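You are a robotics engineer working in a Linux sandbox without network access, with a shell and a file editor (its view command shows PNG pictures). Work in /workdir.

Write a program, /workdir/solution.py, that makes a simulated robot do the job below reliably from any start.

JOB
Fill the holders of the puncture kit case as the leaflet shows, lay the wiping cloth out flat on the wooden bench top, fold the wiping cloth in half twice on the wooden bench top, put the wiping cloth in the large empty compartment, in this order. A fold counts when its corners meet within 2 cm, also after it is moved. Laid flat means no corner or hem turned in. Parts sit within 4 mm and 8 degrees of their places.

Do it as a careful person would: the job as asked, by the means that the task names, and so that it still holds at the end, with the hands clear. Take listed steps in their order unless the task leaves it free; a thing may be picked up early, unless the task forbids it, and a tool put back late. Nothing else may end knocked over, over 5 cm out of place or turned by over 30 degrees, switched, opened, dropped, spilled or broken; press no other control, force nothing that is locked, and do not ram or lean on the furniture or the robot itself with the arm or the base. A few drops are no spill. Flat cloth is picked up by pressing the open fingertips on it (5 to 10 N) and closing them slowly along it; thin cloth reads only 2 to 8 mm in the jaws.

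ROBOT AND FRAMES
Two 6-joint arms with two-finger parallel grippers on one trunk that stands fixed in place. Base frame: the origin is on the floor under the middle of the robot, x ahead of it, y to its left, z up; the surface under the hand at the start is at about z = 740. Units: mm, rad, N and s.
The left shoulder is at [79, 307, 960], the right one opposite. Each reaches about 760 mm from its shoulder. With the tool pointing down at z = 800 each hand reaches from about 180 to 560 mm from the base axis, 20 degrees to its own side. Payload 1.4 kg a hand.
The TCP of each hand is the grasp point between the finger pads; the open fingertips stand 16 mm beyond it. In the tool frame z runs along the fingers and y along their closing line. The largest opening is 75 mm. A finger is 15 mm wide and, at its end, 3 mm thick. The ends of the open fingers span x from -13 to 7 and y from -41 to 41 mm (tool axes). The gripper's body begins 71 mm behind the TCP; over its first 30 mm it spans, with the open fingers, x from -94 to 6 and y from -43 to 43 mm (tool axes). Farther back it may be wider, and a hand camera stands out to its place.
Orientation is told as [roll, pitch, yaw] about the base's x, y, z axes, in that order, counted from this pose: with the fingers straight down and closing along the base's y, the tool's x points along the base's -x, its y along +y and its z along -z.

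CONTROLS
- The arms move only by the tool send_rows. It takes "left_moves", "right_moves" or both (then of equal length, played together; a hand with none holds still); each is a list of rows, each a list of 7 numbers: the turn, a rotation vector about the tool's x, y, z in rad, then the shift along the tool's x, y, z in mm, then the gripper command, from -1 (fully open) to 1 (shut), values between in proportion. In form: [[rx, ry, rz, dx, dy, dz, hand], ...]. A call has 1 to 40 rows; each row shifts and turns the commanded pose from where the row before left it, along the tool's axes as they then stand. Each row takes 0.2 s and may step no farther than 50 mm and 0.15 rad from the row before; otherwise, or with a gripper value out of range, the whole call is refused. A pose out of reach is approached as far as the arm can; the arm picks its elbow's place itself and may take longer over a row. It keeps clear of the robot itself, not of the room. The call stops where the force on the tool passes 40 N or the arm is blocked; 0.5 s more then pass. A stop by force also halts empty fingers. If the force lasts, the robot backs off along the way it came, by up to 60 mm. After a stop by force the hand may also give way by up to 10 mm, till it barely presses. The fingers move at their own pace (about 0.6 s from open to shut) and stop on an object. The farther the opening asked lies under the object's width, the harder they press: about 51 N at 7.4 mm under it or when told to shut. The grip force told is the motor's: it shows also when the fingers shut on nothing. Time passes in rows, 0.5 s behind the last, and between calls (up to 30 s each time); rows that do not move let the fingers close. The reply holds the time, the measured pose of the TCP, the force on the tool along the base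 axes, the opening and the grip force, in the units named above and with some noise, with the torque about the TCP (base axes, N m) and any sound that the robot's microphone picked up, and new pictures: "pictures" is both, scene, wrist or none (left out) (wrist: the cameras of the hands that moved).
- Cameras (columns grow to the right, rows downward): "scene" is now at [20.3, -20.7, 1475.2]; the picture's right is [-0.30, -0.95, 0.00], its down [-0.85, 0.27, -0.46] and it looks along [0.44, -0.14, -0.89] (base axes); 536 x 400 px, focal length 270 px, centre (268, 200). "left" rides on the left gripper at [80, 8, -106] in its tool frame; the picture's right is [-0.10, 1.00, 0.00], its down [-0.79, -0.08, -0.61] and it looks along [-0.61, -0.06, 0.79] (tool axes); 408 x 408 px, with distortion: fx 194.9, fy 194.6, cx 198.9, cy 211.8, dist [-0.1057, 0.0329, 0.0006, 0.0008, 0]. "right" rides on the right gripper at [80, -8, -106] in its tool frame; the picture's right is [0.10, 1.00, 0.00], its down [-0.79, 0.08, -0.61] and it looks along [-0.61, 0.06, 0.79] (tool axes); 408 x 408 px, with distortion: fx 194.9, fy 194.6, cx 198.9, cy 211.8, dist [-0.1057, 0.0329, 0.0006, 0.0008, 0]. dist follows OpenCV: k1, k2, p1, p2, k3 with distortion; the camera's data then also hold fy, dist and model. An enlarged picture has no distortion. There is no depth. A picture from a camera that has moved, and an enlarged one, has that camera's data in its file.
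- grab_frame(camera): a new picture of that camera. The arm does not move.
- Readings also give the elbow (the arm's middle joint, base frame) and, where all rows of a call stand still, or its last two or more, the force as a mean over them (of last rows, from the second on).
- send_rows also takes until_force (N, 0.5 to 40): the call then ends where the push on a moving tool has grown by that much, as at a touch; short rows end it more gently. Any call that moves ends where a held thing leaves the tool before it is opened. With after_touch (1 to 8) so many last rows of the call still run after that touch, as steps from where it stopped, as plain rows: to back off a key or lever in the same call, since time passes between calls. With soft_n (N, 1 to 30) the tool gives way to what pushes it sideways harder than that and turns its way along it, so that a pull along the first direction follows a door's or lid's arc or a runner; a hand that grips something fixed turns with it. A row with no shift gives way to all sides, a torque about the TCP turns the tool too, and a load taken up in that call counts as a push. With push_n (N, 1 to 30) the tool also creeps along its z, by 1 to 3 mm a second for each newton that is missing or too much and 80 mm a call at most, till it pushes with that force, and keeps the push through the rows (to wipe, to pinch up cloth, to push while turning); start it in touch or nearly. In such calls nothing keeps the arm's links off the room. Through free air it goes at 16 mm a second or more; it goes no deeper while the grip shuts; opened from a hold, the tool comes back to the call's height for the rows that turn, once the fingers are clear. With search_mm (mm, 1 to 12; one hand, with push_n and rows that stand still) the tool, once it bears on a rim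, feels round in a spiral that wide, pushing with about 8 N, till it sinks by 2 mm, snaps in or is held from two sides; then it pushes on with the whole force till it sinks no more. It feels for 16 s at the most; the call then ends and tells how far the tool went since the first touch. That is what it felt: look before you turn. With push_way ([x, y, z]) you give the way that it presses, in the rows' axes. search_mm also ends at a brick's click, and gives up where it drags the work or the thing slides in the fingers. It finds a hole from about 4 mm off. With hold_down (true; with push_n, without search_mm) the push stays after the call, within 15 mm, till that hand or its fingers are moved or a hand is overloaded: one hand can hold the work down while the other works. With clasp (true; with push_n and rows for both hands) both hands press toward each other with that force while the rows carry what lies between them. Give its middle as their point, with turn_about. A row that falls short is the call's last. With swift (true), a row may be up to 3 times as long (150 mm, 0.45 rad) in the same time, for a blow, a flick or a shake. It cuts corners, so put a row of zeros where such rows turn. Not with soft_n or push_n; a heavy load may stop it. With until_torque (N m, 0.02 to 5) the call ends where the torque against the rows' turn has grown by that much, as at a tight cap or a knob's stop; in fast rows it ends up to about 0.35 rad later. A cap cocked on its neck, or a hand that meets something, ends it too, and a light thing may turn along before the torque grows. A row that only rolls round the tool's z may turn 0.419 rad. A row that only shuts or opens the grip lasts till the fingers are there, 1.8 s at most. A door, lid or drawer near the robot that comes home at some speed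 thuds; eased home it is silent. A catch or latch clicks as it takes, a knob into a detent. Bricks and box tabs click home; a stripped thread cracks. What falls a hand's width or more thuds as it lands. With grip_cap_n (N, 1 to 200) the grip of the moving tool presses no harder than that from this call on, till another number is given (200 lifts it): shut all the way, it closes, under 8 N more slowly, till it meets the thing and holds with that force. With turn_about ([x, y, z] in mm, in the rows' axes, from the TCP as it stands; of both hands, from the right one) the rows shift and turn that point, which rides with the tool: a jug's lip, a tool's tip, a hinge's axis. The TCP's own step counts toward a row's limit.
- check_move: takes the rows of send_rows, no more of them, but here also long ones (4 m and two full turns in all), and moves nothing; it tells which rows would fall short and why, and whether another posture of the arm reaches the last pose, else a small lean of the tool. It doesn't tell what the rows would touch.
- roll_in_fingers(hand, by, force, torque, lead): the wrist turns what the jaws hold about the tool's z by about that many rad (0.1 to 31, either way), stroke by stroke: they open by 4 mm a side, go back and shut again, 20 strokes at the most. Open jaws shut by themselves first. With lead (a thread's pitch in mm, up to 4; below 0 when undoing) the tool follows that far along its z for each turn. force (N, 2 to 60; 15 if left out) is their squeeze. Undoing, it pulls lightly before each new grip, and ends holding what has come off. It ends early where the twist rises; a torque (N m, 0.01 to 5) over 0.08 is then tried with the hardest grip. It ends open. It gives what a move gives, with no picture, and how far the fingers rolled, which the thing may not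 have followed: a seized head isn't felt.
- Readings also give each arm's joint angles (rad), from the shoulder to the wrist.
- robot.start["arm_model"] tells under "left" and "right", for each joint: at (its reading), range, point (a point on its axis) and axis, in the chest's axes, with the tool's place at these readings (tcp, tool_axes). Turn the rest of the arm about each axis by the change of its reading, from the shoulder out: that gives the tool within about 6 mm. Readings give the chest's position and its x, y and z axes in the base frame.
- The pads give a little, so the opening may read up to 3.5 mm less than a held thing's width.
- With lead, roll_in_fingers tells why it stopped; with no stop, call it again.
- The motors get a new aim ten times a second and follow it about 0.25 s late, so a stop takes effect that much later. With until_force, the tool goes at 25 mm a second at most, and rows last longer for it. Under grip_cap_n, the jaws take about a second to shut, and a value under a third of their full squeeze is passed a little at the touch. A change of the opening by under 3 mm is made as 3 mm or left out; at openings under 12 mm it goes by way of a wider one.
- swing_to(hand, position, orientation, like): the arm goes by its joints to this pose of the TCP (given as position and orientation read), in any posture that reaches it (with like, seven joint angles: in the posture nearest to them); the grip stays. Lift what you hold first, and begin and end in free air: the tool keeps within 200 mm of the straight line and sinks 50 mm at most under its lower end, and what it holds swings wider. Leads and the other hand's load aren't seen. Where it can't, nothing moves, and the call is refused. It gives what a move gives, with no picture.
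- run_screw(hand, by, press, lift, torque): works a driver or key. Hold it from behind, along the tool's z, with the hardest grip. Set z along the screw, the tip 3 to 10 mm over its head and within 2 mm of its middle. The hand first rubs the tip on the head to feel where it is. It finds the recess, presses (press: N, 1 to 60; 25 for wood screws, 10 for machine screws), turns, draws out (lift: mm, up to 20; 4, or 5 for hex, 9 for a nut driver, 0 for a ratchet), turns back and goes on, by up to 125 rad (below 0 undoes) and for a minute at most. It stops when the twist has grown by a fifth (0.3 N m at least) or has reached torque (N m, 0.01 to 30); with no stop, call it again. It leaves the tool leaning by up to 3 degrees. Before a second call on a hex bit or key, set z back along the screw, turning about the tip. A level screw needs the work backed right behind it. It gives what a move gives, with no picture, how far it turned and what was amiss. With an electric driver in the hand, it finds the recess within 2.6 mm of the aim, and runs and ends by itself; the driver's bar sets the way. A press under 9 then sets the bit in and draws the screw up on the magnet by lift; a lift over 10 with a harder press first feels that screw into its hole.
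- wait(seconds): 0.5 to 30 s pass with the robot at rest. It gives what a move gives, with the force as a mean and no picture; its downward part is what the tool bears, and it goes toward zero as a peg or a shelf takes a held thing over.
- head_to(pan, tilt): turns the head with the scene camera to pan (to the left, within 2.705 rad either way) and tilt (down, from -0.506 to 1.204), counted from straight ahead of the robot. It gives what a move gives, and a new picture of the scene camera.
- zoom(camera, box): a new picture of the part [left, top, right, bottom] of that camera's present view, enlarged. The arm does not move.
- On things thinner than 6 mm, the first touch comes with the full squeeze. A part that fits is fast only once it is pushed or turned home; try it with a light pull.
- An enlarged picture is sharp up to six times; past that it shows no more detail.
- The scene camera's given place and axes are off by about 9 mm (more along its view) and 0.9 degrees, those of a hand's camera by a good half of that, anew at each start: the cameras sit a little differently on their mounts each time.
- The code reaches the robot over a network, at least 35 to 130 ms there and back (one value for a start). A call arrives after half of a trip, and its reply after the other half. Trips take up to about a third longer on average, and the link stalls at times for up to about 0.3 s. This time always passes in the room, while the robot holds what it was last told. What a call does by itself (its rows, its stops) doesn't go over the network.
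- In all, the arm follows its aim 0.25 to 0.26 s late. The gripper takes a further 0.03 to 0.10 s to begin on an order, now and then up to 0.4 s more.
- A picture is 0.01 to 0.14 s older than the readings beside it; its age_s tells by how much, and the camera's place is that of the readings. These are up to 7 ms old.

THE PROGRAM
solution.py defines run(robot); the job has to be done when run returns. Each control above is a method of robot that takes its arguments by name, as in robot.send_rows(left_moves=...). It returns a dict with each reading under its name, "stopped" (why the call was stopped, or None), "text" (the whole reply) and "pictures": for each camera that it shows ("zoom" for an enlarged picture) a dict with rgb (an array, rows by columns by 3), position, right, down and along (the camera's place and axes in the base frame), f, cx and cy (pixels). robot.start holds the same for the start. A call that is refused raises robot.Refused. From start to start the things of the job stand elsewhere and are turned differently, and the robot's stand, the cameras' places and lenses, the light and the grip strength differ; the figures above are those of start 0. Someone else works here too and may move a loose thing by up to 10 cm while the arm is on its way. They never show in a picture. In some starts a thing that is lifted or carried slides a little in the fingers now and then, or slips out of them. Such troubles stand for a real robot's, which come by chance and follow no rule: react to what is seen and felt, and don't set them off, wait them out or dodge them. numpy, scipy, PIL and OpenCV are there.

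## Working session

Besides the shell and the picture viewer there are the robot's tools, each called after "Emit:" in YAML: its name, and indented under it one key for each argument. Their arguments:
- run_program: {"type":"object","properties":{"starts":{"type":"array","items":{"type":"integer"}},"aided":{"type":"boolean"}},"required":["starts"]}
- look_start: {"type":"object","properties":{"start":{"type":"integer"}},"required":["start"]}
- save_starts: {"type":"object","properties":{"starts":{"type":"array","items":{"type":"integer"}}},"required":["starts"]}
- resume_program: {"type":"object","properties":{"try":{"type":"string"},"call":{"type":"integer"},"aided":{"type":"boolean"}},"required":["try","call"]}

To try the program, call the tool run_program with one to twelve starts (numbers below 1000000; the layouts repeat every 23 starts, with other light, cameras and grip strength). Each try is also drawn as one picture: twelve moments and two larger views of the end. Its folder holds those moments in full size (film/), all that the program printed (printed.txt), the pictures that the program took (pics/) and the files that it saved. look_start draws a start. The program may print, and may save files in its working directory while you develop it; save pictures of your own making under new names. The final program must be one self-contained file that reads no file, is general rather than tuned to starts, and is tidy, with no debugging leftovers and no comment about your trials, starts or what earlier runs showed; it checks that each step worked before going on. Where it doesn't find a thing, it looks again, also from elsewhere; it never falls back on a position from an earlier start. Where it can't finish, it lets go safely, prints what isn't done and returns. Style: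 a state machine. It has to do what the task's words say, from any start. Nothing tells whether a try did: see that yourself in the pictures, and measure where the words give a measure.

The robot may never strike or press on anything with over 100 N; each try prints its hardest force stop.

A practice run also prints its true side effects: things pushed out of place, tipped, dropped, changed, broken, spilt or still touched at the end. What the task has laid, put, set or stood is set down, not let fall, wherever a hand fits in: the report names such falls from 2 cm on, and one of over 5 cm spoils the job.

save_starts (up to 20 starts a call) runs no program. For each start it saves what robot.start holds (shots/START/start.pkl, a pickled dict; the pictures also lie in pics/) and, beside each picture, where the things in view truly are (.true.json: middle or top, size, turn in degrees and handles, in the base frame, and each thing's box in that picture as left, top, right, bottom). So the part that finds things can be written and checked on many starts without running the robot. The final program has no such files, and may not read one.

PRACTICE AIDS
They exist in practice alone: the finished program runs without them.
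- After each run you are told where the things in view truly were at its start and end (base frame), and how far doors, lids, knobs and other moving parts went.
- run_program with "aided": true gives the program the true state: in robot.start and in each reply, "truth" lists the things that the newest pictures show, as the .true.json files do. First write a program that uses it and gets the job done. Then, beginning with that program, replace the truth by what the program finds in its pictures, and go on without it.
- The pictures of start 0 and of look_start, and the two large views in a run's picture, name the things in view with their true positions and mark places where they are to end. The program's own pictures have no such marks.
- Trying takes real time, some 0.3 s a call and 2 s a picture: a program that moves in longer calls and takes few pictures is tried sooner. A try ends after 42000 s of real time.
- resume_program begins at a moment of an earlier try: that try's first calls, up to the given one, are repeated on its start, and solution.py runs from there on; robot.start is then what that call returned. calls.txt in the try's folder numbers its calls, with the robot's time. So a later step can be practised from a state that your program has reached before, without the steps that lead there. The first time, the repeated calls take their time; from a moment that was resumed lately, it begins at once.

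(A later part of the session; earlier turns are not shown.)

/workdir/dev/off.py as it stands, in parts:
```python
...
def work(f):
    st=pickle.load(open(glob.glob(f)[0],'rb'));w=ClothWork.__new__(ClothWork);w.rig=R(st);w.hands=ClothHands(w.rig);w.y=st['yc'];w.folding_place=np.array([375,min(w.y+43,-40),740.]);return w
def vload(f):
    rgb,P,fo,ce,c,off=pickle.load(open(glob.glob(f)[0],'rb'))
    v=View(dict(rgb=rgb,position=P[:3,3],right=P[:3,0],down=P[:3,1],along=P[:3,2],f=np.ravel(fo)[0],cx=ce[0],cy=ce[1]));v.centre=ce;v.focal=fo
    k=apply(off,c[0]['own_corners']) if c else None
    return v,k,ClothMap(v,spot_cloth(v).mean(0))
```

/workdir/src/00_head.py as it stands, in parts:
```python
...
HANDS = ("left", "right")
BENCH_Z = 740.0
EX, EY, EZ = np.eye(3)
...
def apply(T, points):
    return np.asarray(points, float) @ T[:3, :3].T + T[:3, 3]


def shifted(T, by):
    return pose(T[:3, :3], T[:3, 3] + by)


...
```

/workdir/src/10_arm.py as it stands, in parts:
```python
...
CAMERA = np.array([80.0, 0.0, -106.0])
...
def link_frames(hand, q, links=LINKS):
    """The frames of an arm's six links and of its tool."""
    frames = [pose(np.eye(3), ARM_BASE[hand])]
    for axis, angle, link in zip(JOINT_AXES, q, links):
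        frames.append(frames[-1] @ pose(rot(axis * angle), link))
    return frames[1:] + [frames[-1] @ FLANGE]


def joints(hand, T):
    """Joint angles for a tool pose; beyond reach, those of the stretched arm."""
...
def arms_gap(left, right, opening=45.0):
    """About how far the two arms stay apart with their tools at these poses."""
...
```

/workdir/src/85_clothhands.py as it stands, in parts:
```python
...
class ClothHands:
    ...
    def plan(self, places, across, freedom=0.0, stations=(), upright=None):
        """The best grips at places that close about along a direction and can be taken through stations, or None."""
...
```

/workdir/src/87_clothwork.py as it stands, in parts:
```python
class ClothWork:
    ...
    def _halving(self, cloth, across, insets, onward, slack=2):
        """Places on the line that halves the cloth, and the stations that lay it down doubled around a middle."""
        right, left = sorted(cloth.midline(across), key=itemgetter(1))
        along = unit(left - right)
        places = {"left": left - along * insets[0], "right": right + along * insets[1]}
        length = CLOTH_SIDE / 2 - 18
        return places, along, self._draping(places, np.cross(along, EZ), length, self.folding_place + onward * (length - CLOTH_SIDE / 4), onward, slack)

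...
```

View /workdir/tmp/m.png

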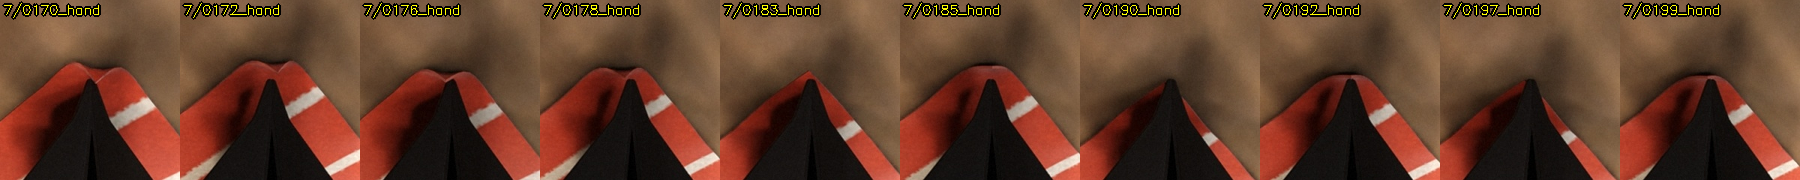

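```bash
cd /workdir
cat dev/e9.py; cat src/83_filler.py
```

```text
def main(robot):
    x=X(robot);rig,b,cal=x.rig,x.b,x.cal
    rig.park(*HANDS);b.find_case()
    b.sight_case('scene',b.view_holders())
    for h in HANDS: b.calibrate(h);rig.park(h)
    f=Filler(rig,b);bad=0
    for k in range(22):
        try:
            lack=265-apply(cal.case(),[[RING_X,y,0] for y,_ in RINGS])[:,0].min()
            if lack>35: b.slide_case(cal.case()[:3,3]+EX*lack)
            f.survey()
            if not f.choose(): trace('DONE');break
            f.pick();f.place()
        except Setback as e:
            trace('SETBACK',e);f.put_back();bad+=1
            if bad>5: break


class Filler:
    """Finds the parts and seats them in their holders."""
    SQUEEZE, LOOSE, PRESS = 25.0, 12.0, 2.8

    def __init__(self, rig, bench):
        self.rig, self.bench, self.layout = rig, bench, Layout(rig.calibration)
        self.seated = set()  # of (kind, number of the holder)
        self.attempts = Counter()
        self.doubted = []  # parts that were seen but could not be picked
        self.holder = self.part = self.grasp = None

    # Looking

    def survey(self):
        """Measure the case, the parts, the board and the cloth with the scene camera."""
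        rig, layout = self.rig, self.layout
        rig.park(*HANDS)
        self.bench.check_case()
        covered = spot_cloth(rig.turn_head(*HEAD_POSES[0]))
        layout.cloth = np.zeros((0, 3)) if covered is None else covered
        case = layout.case()[:3, 3]
        views = [rig.zoom_on([370, case[1] + aside, BENCH_Z], 215) for aside in (330, 20)] + [self.bench.view_holders()]
        layout.parts = self._parts_in(views)
        loose = [part.place for part in layout.parts if outside(layout.case(), CASE_HALF, part.place) > 0]
        near = np.mean(loose or [[320, case[1] + 280, 0]], 0) if layout.board is None else layout.board[:3, 3]
        board = spot_board(views[0], near)
        if board is not None:
            moved = layout.board is None or np.linalg.norm(board[:3, 3] - near) > 6
            layout.board = board
            if moved:
                layout.parts = self._parts_in(views)
        if layout.board is None:
            raise Setback("the parts board was not found")
        seen = self._see_case(views[2], layout.case())
        self.seated = {holder for holder in self.seated if self._sits(views[2], seen, holder, 4.2) is True}
        trace("survey", [(p.kind.name[-3:], int(p.place[0]), int(p.place[1]), round(p.score, 2)) for p in layout.parts], board is None)

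    def _parts_in(self, views, known=()):
        parts = []
        for kind in KINDS:
            own = [part for part in known if part.kind is kind]
            for part in sorted((p for view in views for p in self.layout.find(view, kind)), key=lambda p: -p.score):
                if all(np.linalg.norm(apply(p.pose, p.kind.cloud) - part.place, axis=1).min() > 0.35 * kind.width
                       for p in own + parts):
                    own.append(part)
            parts += sorted(own, key=lambda p: self._doubts(p) - p.score)[:len(kind.seats)]
        return parts

    def _doubts(self, part):
        return sum(p.kind is part.kind and np.linalg.norm(p.place - part.place) < 15 for p in self.doubted)

    def _part_in(self, holder):
        seat = self.layout.seat(*holder)[:3, 3]
        return next((p for p in self.layout.parts if p.kind is holder[0] and np.linalg.norm(p.place - seat) < 16), None)

    def _sits(self, view, case, holder, limit):
        """Whether a part appears level and within so many mm of its seat; None if it cannot be made out."""
        kind, number = holder
        seat = case @ kind.seats[number]
        found = self.layout.find(view, kind, seat)
        trace_fit("check", view, kind, found[0].pose if found else seat)
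        if not found:
            trace("CHECK", kind.name, limit, "unseen", true_part(kind, number))
            return None
        T = found[0].pose
        moves = apply(turned_about(seat, -kind.turn_onto(T, seat), seat[:3, 3]), kind.corners) - apply(seat, kind.corners)
        sight = unit(seat[:3, 3] - view.pose[:3, 3])
        shift, sway = (np.linalg.norm(np.cross(m, sight), axis=-1).max() for m in (T[:3, 3] - seat[:3, 3], moves))
        trace("CHECK", kind.name, limit, found[0].score, shift, sway, true_part(kind, number))
        return bool(max(shift, sway * (2.2 if kind is LEVER and self.attempts[holder] < 3 else 1)) < limit)

    def _other_views(self):
        """Views of what the deck hides from the scene camera, and of the rest of the bench."""
        rig, y = self.rig, self.layout.board[1, 3]
        for aside in (70, -70, 210, -210):
            hand = "left" if y + aside > -30 else "right"
            rig.park(other(hand))
            rig.jaws[hand] = 75.0
            rig.travel(hand, tool_pose([275, y + aside, 850], 0.0, -0.35), rest=1)
            yield rig.look(hand)
        rig.park(*HANDS)
        for pan, tilt in HEAD_POSES:
            wide = rig.turn_head(pan, tilt)
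            for corner in product((0, 0.275, 0.55), (0.1, 0.35)):
                yield rig.zoom("scene", np.r_[corner, np.add(corner, 0.45)] * np.tile(wide.size, 2))

    def choose(self):
        """Take on the next empty holder and a part for it; False if all are filled."""
        empty = [(kind, k) for kind in KINDS for k in range(len(kind.seats)) if (kind, k) not in self.seated]
        if not empty:
            return False
        kind, views = empty[0][0], self._other_views()
        for looks, view in enumerate(chain([None], views)):
            if view is not None:
                self.layout.parts = self._parts_in([view], self.layout.parts)
            placed = [self._part_in(holder) for holder in self.seated]
            free = [part for part in self.layout.parts if part.kind is kind and part not in placed]
            sure = [part for part in free if part.score > kind.doubtful and not self._doubts(part)]
            if sure and (looks >= 2 or self.seated or len(self.layout.parts) == len(empty)) or free and looks >= 4:
                break
        if not free:
            raise Setback(f"no {kind.name} was found")
        pairs = product([holder for holder in empty if holder[0] is kind], sure or free)
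        self.holder, self.part = min(pairs, key=lambda pair: self._awkwardness(*pair) + 4 * self._doubts(pair[1]))
        return True

    def _awkwardness(self, holder, part):
        if self._part_in(holder):
            return -1 if self._part_in(holder) is part else 9
        return np.linalg.norm(part.kind.turn_onto(part.pose, self.layout.seat(*holder)))

    def _planner(self):
        return Planner(self.rig, self.layout, self.part, self.layout.seat(*self.holder), self.holds())

    def _in_sight(self, hand, T):
        """A pose of a hand, moved ahead until the deck is out of its camera's way."""
        for _ in range(2):
            T = self.rig.leaned(hand, self.rig.off_deck(hand, shifted(T, EX * max(190 - apply(T, CAMERA)[0], 0))), 0.05)
        return T

    def _look_at_part(self, hand, T):
        """Measure the part anew from about this pose of a hand."""
        rig, part = self.rig, self.part
        T = self._in_sight(hand, T)
        while hand_clearance(T, 75.0, self.layout.clutter()) < 10:
            T = self._in_sight(hand, rig.raised(hand, T, T[2, 3] + 5))
        rig.park(other(hand))
        rig.jaws[hand] = 75.0
        rig.travel(hand, T, 835.0, rest=1)
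        view = rig.zoom_on(apply(part.pose, part.kind.corners), 28, hand)
        found = self.layout.find(view, part.kind, part.pose)
        trace_fit("look", view, part.kind, found[0].pose if found else part.pose)
        least = part.kind.doubtful - 0.08 * (self._doubts(part) - 1)
        if not found or found[0].score < least or np.linalg.norm(found[0].place - part.place) > 20:
            raise Setback(f"the {part.kind.name} is not where it was seen")
        trace("look", part.kind.name, found[0].score, found[0].place - part.place, part.kind.turn_onto(found[0].pose, part.pose), np.linalg.norm(part.kind.lean(found[0].pose)))
        part.pose = found[0].pose
        return unit(part.place - view.pose[:3, 3])

    def _look_from_aside(self):
        """A lever shows only from the side which end is its tip."""
        part = self.part
        for _ in range(2):
            options = []
            for hand, yaw, tilt in product(HANDS, np.radians(np.arange(0, 360, 20)), (0.15, 0.3, 0.45, 0.6)):
                T = self._in_sight(hand, tool_pose(part.place, yaw, tilt) @ pose(UPRIGHT, [-12, 0, -65]))
                profile = abs(unit(part.place - apply(T, CAMERA)) @ part.pose[:3, 1])
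                options.append((tilt - 4 * min(profile, 0.6) + 10 * max(0.25 - self.rig.margin(hand, T, 10), 0), hand, T))
            if abs(self._look_at_part(*min(options, key=by_first)[1:]) @ part.pose[:3, 1]) > 0.35:
                return

    # Picking

    def pick(self):
        """Grip the chosen part, lift it and see how it is held."""
        rig, part, grasp = self.rig, self.part, None
        self.doubted.append(copy(part))
        if part.kind is LEVER:
            self._look_from_aside()
        for _ in range(4):
            before, grasp = grasp, self._best_grasp(grasp)
            if before and before.hand == grasp.hand and self._change(before, grasp) < 1:
                break
            self._look_at_part(grasp.hand, shifted(grasp.tool, EZ * 35))
        hand, tool, width = grasp.hand, grasp.tool, np.ptp(apply(grasp.hold, part.kind.corners)[:, 1])
        trace("GRASP", part.kind.name, hand, grasp.cost, "yaw", heading(-tool[:3, 0]), "tilt", -tool[2, 0], "sway", tool[2, 1])
        rig.jaws[hand] = width + np.clip(hand_clearance(tool, width, self.layout.clutter(part)), 7, 14)
        rig.go({hand: [rig.raised(hand, tool, rig.at(hand)[2, 3])]}, 80, rest=1)
        rig.go({hand: [rig.above(hand, tool, 25)]}, 80, rest=1)
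        rig.ease(hand, shifted(tool, EZ * 5), 2.0, 12.0)
        rig.ease(hand, tool, 0.7, 3.0)
        rig.set_jaws(hand, 0.0, loaded=True, grip_cap_n=self.SQUEEZE)
        hold = inverse(rig.at(hand)) @ tool @ grasp.hold
        hold[1, 3] = 0
        if abs(hold[2, 1]) < 0.1:
            hold = turned_about(hold, turn_between(hold[:3, 1], EY * np.sign(hold[1, 1])), hold[:3, 3])
        self.grasp = grasp._replace(hold=hold)
        trace("gripped", rig.width(hand), width, rig.at(hand)[:3, 3] - tool[:3, 3])
        if not min(width, part.kind.width) - 6 < rig.width(hand) < width + 3.5:
            raise Setback(f"the {part.kind.name} was not gripped")
        self.doubted.pop()
        lifted = rig.above(hand, tool, 25)
        rig.go({hand: [lifted]}, 70)
        if apply(lifted, CAMERA)[0] < 185:
            self._carry(self._in_sight(hand, shifted(lifted, EZ * 25)), 0)

    @staticmethod
    def _change(before, grasp):
        return np.linalg.norm(step_between(before.tool, grasp.tool) / ([0.45] * 3 + [20] * 3))

    def _best_grasp(self, before):
        """The best grasp, with a liking for the one chosen before."""
        grasps = self._planner().first_grasps()
        if not grasps:
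            raise Setback(f"there is no way to grip the {self.part.kind.name}")
        if before:
            grasps.sort(key=lambda g: g.cost + 0.5 * min(self._change(before, g) + 2 * (g.hand != before.hand), 2))
        return grasps[0]

    def holds(self):
        return self.grasp is not None and self.rig.width(self.grasp.hand) > 6

    def _see_hold(self, margin=20):
        """Measure how the part sits in the fingers; gives the view."""
        rig, kind, (_, hand, _, hold) = self.rig, self.part.kind, self.grasp
        if not self.holds():
            raise Setback(f"the {kind.name} slipped from the fingers")
        tool = rig.at(hand)
        view = rig.zoom_on(apply(tool @ hold, kind.corners), margin, hand)
        to_part = np.kron(np.eye(2), hold[:3, :3].T)
        info = to_part @ spread_info([0.012, 0.012, 0.02], [1.2, 0.6, 0.8]) @ to_part.T
        fits = [fit_part(view, kind, tool @ hold, info, CLOSE[1:]), (tool @ hold, kind.doubtful + 0.05)]
        for turn, along, out in product((0, -0.35, 0.35), (0, -9, 9), (0, 7)):
            slid = tool @ shifted(turned_about(hold, EY * turn, TIPS), [along, 0, out])
            T, score = fit_part(view, kind, slid, info / 60, CLOSE)
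            fits.append((T, score - 0.12))
            if fits[0][1] > kind.doubtful + 0.12:
                break
        T, score = max(fits, key=itemgetter(1))
        trace("hold", score, fits[0][1], (inverse(tool) @ T)[:3, 3] - hold[:3, 3], np.linalg.norm(kind.turn_onto(T, tool @ hold)) * 57, rig.width(hand))
        trace_fit("hold", view, kind, T)
        self.grasp = self.grasp._replace(hold=inverse(tool) @ T)
        return view

    # Placing

    def _carry(self, tool, rise):
        """Bring the part so many mm over a pose of the hand, no higher than what lies on the way demands."""
        rig, (_, hand, _, hold) = self.rig, self.grasp
        target = rig.above(hand, tool, rise)
        things = np.r_[self.layout.clutter(self.part), self.layout.walls()]
        tree, load, start = cKDTree(things), apply(hold, self.part.kind.cloud), rig.at(hand)
        for height in np.arange(BENCH_Z + 50, BENCH_Z + 140, 10):
            ends = [rig.raised(hand, T, height) for T in (start, target)]
            path = ends[:1] + rig.route(hand, ends[1], 0.0, ends[0])
            passed = [stepped(a, step_between(a, b) * share) for a, b in zip(path, path[1:]) for share in np.arange(8) / 7]
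            if all(min(hand_clearance(T, rig.width(hand), things), tree.query(apply(T, load))[0].min()) > 12 for T in passed):
                break
        rig.go({hand: path + [target]}, 120, rest=1)

    def place(self):
        """Seat the held part, or else set it down where it can be gripped better."""
        self._see_hold()
        planner = self._planner()
        seating = planner.seating(self.grasp)
        ways = planner.detours([self.grasp._replace(cost=0)]) if seating.cost > 3 else []
        trace("PLACE", seating.cost, ways and ways[0][0])
        if ways and ways[0][0] < 1.5 * seating.cost:
            self._carry(ways[0][2].tool, 25)
            self._set_down(ways[0][2].tool)
        elif np.isfinite(seating.cost):
            self._carry(seating.tool, 30)
            self._seat(seating.tool)
        else:
            raise Setback(f"the {self.part.kind.name} cannot be placed as it is held")

    def _set_down(self, tool):
        hand = self.grasp.hand
        self.rig.move({hand: [shifted(tool, EZ * 5), pressing(hand, tool, 2.0)]}, 40, loaded=True)
        self._release(12.0)

    def _release(self, play):
        rig, hand = self.rig, self.grasp.hand
        here = rig.at(hand)
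        rig.move({hand: [here]}, 40, loaded=True)
        rig.work_jaws(max(rig.width(hand), self.part.kind.width) + play, {hand: here})
        self.grasp = None
        rig.move({hand: [rig.above(hand, here, rise) for rise in (15, 35)]}, 70, rest=1)

    def put_back(self):
        """Set down whatever part is held, where it was taken."""
        if self.holds():
            if np.linalg.norm(self.rig.at(self.grasp.hand)[:2, 3] - self.grasp.tool[:2, 3]) > 10:
                self._carry(self.grasp.tool, 25)
            self._set_down(self.grasp.tool)
        elif self.grasp is not None:
            self._release(12.0)

    def _without_parts(self, view):
        view = copy(view)
        view.clear = view.clear.copy()
        view.hide([apply(part.pose, part.kind.corners) for part in self.layout.parts], 2)
        return view

    def _see_case(self, view, guess):
        """The case's pose in a close view."""
        view = self._without_parts(view)
        T, _, share = fit_case_widely(view, guess, 0.015, 0.6)
        trace("case", share, step_between(guess, T) * [57, 57, 57, 1, 1, 1], level=2)
        trace_case(view, T)
        return T if share > 0.3 else guess

    def _aim(self, case):
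        """The case's pose as the hand's camera shows it, and the pose of the hand that seats the part."""
        view, (kind, number) = self._see_hold(45), self.holder
        tool = self.rig.at(self.grasp.hand)
        T = self.part.pose = tool @ self.grasp.hold
        case = self._see_case(view, case)
        seat = case @ kind.seats[number]
        axis = 2 if kind.is_round else 0
        return case, shifted(turned_about(tool, turn_between(T[:3, axis], seat[:3, axis]), T[:3, 3]), seat[:3, 3] - T[:3, 3])

    def _seat(self, target):
        rig, hand, (kind, number) = self.rig, self.grasp.hand, self.holder
        known = self.layout.case()
        self.part.pose = rig.at(hand) @ self.grasp.hold
        view = self._without_parts(rig.look(hand))
        case = self.bench.sight_case(hand, view, least=0.35)
        if case is None:
            rig.calibration.move_case(known)
            case = self.bench.sight_case(hand, view, 0.06)
        if case is None or np.linalg.norm((case @ inverse(known) @ target - target)[:3, 3]) > 25:
            raise Setback("the case is not where it was seen")
        target = case @ inverse(known) @ target
        for vigour in (2.4, 3.2):
            rig.move({hand: [shifted(target, EZ * 13)]}, 60, rest=1)
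            case, target = self._aim(case)
            entry = shifted(target, -2 * (kind is CARTRIDGE) * case[:3, 0])  # a round end finds its own way in
            rig.ease(hand, shifted(entry, EZ * 3), 0.5, 2.0)
            trace_seat(self, "over", case, target)
            rig.move({hand: [pressing(hand, entry, self.PRESS)]}, 30, rest=1, loaded=True)
            trace("SEAT", kind.name, int(vigour), rig.at(hand)[:3, 3] - target[:3, 3])
            trace_seat(self, "pressed", case, target)
            self._jiggle(hand, entry, vigour, -case[:3, 0])
            trace("SEARCHED", rig.at(hand)[:3, 3] - target[:3, 3])
            trace_seat(self, "stirred", case, target)
            off = rig.at(hand)[:3, 3] - target[:3, 3]
            if off[2] < 2.5 and np.linalg.norm(off[:2]) < 3.8:
                break
        self._release(6.0)
        rig.calibration.unsettle_case()
        self.attempts[self.holder] += 1
        self.part.pose = case @ kind.seats[number]
        view = self._look_back(hand, target)
        limit = min(3.1 + 0.4 * self.attempts[self.holder], 4.2)
        if off[2] > 5.5 or self._sits(view, self._see_case(view, case), self.holder, limit) is False:
            raise Setback(f"the {kind.name} does not sit in its holder")
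        self.seated.add(self.holder)

    def _jiggle(self, hand, tool, force, rearward):
        """Press the part down and work it to and fro, so that it slips off a holder's wall into its seat."""
        across = level(heading(tool[:3, 1]))
        along = np.cross(EZ, across) * np.sign(np.cross(EZ, across) @ rearward)
        path = []
        for step in range(1, 37):
            swell = force * min(0.6 + step / 40, 1, (36 - step) / 6)
            aside = swell * (along * np.sin(step * np.pi / 8) + 0.4 * across * np.sin(step * 1.3))
            turn = 0.015 * swell * (EZ * np.sin(step) + across * np.sin(step * 1.7))
            T = turned_about(pressing(hand, tool, self.PRESS, aside), turn, apply(tool, TIPS))
            path.append(self.rig.off_deck(hand, T, self.rig.width(hand), 5))
        squeeze = self.LOOSE if self.part.kind is LEVER else self.SQUEEZE  # a lever has to pivot in the fingers
        self.rig.move({hand: path}, 60, rest=1, loaded=True, grip_cap_n=squeeze)

    def _look_back(self, hand, tool):
        """A view of the part that was let go at this pose of the hand."""
        rig = self.rig
        above = rig.raised(hand, tool, tool[2, 3] + 50 + 15 * (self.part.kind is GLUE))
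        ahead = self._in_sight(hand, shifted(above, unit(above[:3, 0] * [-1, -1, 0]) * 35))
        rig.go({hand: [ahead if rig.margin(hand, ahead) > 0.05 else self._in_sight(hand, above)]})
        rig.set_jaws(hand, 75.0, 2)
        return rig.zoom_on(apply(self.part.pose, self.part.kind.corners), 45, hand)
```

```bash
cd /workdir && cat src/55_layout.py; sed -n 1,30p src/30_case.py; cat dev/f.py dev/c.sh dev/build.sh
```

```text
# ----------------------------------------------------------------------------- what lies where

class Part:
    def __init__(self, kind, T, score=1.0):
        self.kind, self.pose, self.score = kind, T, score

    @property
    def place(self):
        return self.pose[:3, 3]


class Layout:
    """The things on the bench, as far as they have been seen."""

    def __init__(self, calibration):
        self.case = calibration.case
        self.board, self.parts, self.cloth = None, [], np.zeros((0, 3))

    def ground(self, points):
        """The height of the bench, the board or the case's floor under points."""
        heights = BENCH_Z + CASE_FLOOR * (outside(self.case(), CASE_HALF, points) < 0)
        if self.board is None:
            return heights
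        return np.where(outside(self.board, BOARD_HALF, points) < 0, BOARD_TOP, heights)

    def on_pegs(self, points):
        """Whether any point is on the pegs between which the board holds cartridges."""
        return cKDTree(apply(self.board, BOARD_PEGS)[:, :2]).query(points[:, :2])[0].min() < 5

    def walls(self):
        return apply(self.case(), CASE_TOPS)

    def clutter(self, but=None):
        """Points on the loose things."""
        return np.concatenate([self.cloth[::4] + EZ * 12] + [apply(p.pose, p.kind.cloud) for p in self.parts if p is not but])

    def is_flat_under(self, kind, T):
        if self.board is None or cKDTree(self.walls()[:, :2]).query(apply(T, kind.cloud)[:, :2])[0].min() < 5:
            return False
        return self.ground(T[:3, 3] + circle(12, 0, 8)).min() >= self.ground(apply(T, kind.cloud)).max()

    def find(self, view, kind, expected=None):
        """The parts of a kind that a view shows, the clearest first; or only the one near an expected pose."""
        found = []
        for pixel in blobs(view, kind, BENCH_Z + 18):
            spot = view.on_level(pixel, BENCH_Z + 18)
            if 140 < spot[0] < 720 and (expected is None or np.linalg.norm(spot - expected[:3, 3]) < 35):
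                fits = [part for T in guesses(view, kind, pixel, self.ground(spot)) for part in self._fit(view, kind, T)]
                found += sorted(fits, key=lambda part: part.score)[-1:]
        if expected is not None:
            found += self._fit(view, kind, expected, 0.07)
        trace("fits", kind.name, np.array([p.score for p in found]), level=2)
        found = sorted((part for part in found if part.score > 0.42), key=lambda part: -part.score)
        return [part for k, part in enumerate(found)
                if all(np.linalg.norm(part.place - p.place) > 0.9 * kind.width for p in found[:k])]

    def _fit(self, view, kind, T, favour=0.0):
        """Fits from a guess; the farther one leans, the less it is believed."""
        slant, rolls = 0.08 if kind is CARTRIDGE else 0.03, (0,)
        if not self.is_flat_under(kind, T):
            slant, rolls = 0.45, (0,) if kind.is_round or favour else (0, -0.6, 0.6)
        info, reaches = resting_info(T, slant, 5 + 10 * slant), CLOSE if favour else WIDE
        fits = [fit_part(view, kind, T @ pose(rot(EX * roll), 0), info, reaches) for roll in rolls]
        return [Part(kind, S, score * (1 + favour - 0.1 * np.linalg.norm(kind.lean(S)))) for S, score in fits]

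    def seat(self, kind, number):
        return self.case() @ kind.seats[number]

# ----------------------------------------------------------------------------- the case
# Its frame lies on the bench under its middle, with x toward the large compartment.

CASE_HALF = np.array([195.0, 100.0])
CASE_FLOOR, CASE_HEIGHT = 4.0, 22.0
DIVIDER_X, SLOT_X, RING_X, COMPARTMENT_X = -2.0, -66.3, -158.1, 95.5
# y, half width, half length, wall height
SLOTS = [(69, 10.1, 53.0, 6.5), (23, 10.1, 53.0, 6.5), (-23, 11.4, 44.0, 9.7), (-69, 11.4, 44.0, 9.7)]
RINGS = [(61, 23.25), (-9, 16.5), (-68, 13.5)]  # y, inner radius
WALL, RING_HEIGHT, FINGER_GAP = 3.8, 6.6, 16.0


def case_shell():
    rings = []
    for inset, z in ((3, 3), (1.3, 5), (0, 10), (0, 20), (0.8, 21.6)):
        corner = circle(12 - inset, z) @ rot(EZ * 0.001).T
        rings.append(corner + np.sign(corner) * [*(CASE_HALF - 12), 0])
    return np.concatenate(rings)


def case_walls():
    """Points on the upright faces inside the case: x, y, normal x, normal y, height."""
    rows = []

    def face(start, end, normal, height, count):
        rows.extend([*p, *normal, height] for p in np.linspace(start, end, count))

    for y, width, length, height in SLOTS:
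        for end in (-1, 1):
import sys,re,os
for d in sys.argv[1:]:
    out=[];cur='';last={}
    for l in open(d+'/printed.txt'):
        m=re.match(r'\[(\d+) (\d+)s\] (\w+) ?(.*)',l)
        if l.startswith('CRASH'): out.append(l[:400])
        if not m: continue
        n,t,k,r=m.groups()
        if k in('SEAT','SEARCHED'): cur+=('>' if k=='SEARCHED' else ' ')+'%.0f'%float(r.replace(']',' ').split()[-1])
        elif k=='CHECK':
            w=r.split();tr=r[r.index('(['):] if '([' in r else '';tr=re.sub(r'[\[\](),]','',tr).split()
            if w[1]=='cartridge': tr=tr[:3]+tr[4:]
            elif w[1]!='lever': tr=tr[:4]
            s='%s %s'%(w[1][:3],'unseen' if w[3]=='unseen' else '%.1f %.1f %.1f'%tuple(map(float,w[3:6])))+' T'+','.join(tr)
            if cur: out.append(n+' '+s+cur);cur=''
            elif w[3]=='unseen' or max(map(float,w[4:6]))>float(os.environ.get('L',3.4)): out.append(n+' scene '+s)
        elif k in('SETBACK','DONE'): out.append(n+' '+k+' '+r.strip()[:90]+(t+'s' if k=='DONE' else ''))
        elif k=='NOTE' and 'first touch' not in r: out.append(n+' NOTE '+r[10:120])
    print('==',d[5:],' | '.join(out))
#!/bin/bash
cd /workdir; for d in "$@"; do echo "== $d"; grep "${G:-CLOTH\|SETBACK\|CRASH\|NOTE\|] V}" $d/printed.txt | sed 's/^\[\([0-9]*\) [0-9]*s\]/\1/; s/CLOTH //' | uniq -f1 | cut -c1-${W:-150}; done
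#!/bin/bash
# usage: build.sh [experiment.py]  (debug build)
cd /workdir; cat src/*.py dev/debug.py $@ > solution.py; python3 -m py_compile solution.py
```

```bash
cd /workdir && cat dev/off.py; cat > tmp/o.py <<'E'
exec(open('dev/off.py').read())
w=work('runs/057_start2/*_s2.pkl');w.y=pickle.load(open(glob.glob('runs/057_start2/*_s2.pkl')[0],'rb'))['yc']
v,k,cloth=vload('runs/057_start2/0144_v.pkl');onward=w.SECOND_WAY
places, along, stations = w._halving(cloth, onward, (-4, 10), onward, 22)
g=w.hands.plan(places, np.cross(EZ, along), 0.0, stations[2::5], "right")
R=lambda T:list(map(w.rig.calibration.reading_for,HANDS,T))
T=[g[h].tool for h in HANDS];print([g[h][2:] for h in HANDS],arms_gap(*T),arms_gap(*R(T)))
r=[max(28, BENCH_Z + 140 - apply(t, CAMERA)[2]) for t in T];T=[shifted(t,EZ*q) for t,q in zip(T,r)];print(r,arms_gap(*T),arms_gap(*R(T)))
for h,t in zip(HANDS,R(T)): print(joints(h,t),[f[:3,3].astype(int).tolist() for f in link_frames(h,joints(h,t))[2:]],apply(t,CAMERA))
E
python3 tmp/o.py; tail -5 runs/057_start2/printed.txt | cut -c1-250
```

```text
exec(open('/workdir/dev/lib.py').read())
class R(Rig):
    def __init__(s,st):
        s.calibration=Calibration.__new__(Calibration);s.calibration.__dict__.update(st['cal']);s.jaws=dict(st['jaws'])
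def work(f):
    st=pickle.load(open(glob.glob(f)[0],'rb'));w=ClothWork.__new__(ClothWork);w.rig=R(st);w.hands=ClothHands(w.rig);w.y=st['yc'];w.folding_place=np.array([375,min(w.y+43,-40),740.]);return w
def vload(f):
    rgb,P,fo,ce,c,off=pickle.load(open(glob.glob(f)[0],'rb'))
    v=View(dict(rgb=rgb,position=P[:3,3],right=P[:3,0],down=P[:3,1],along=P[:3,2],f=np.ravel(fo)[0],cx=ce[0],cy=ce[1]));v.centre=ce;v.focal=fo
    k=apply(off,c[0]['own_corners']) if c else None
    return v,k,ClothMap(v,spot_cloth(v).mean(0))
[(-1.8551881720823529, 0.7200000000000002), (1.2864044815074402, 0.16)] 26.354311080064065 17.173381581517333
[94.41478209872832, 29.188500511013444] 36.101604788729304 27.496154716797975
[-0.52  0.59  0.04  0.7  -0.7   1.17] [[203, 217, 1180], [406, 101, 1084], [421, 92, 1012], [421, 92, 1012], [400, 17, 859]] [429.62 144.37 884.63]
[ 0.58  0.54  0.34  0.56  0.14 -0.76] [[191, -214, 1185], [360, -104, 1034], [368, -99, 961], [368, -99, 961], [364, -110, 789]] [ 343.06 -206.79  879.18]
[147 248s] NOTE send_rows {'left hand out of reach, approached as far as the arm can': 'row 3 (row 3: the arm would meet the other arm; short by 5.0 mm and 0.0 rad)'}
  ~[147 248s] lag left [-0.34 -0.62  0.57 -2.84  1.82 -8.87] [ 1.6 -0.3 -0.4] [] left hand out of reach, approached as far as the arm can: row 3 (row 3: the arm would meet the other arm; short by 5.0 mm and 0.0 rad)
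  ~[147 248s] lag right [-0.   -0.18 -0.12 -0.16  2.08 -0.48] [-1.9 -1.8  1.2] [] left hand out of reach, approached as far as the arm can: row 3 (row 3: the arm would meet the other arm; short by 5.0 mm and 0.0 rad)
CRASH Setback('a move was stopped: left hand out of reach, approached as far as the arm can: row 3 (row 3: the arm would meet the other arm; short by 5.0 mm and 0.0 rad)') [('run', 2495), ('main', 2525), ('fold_twice', 2346), ('hover', 2142), ('_appr
                                                                                                                                                                                                                                                          
```

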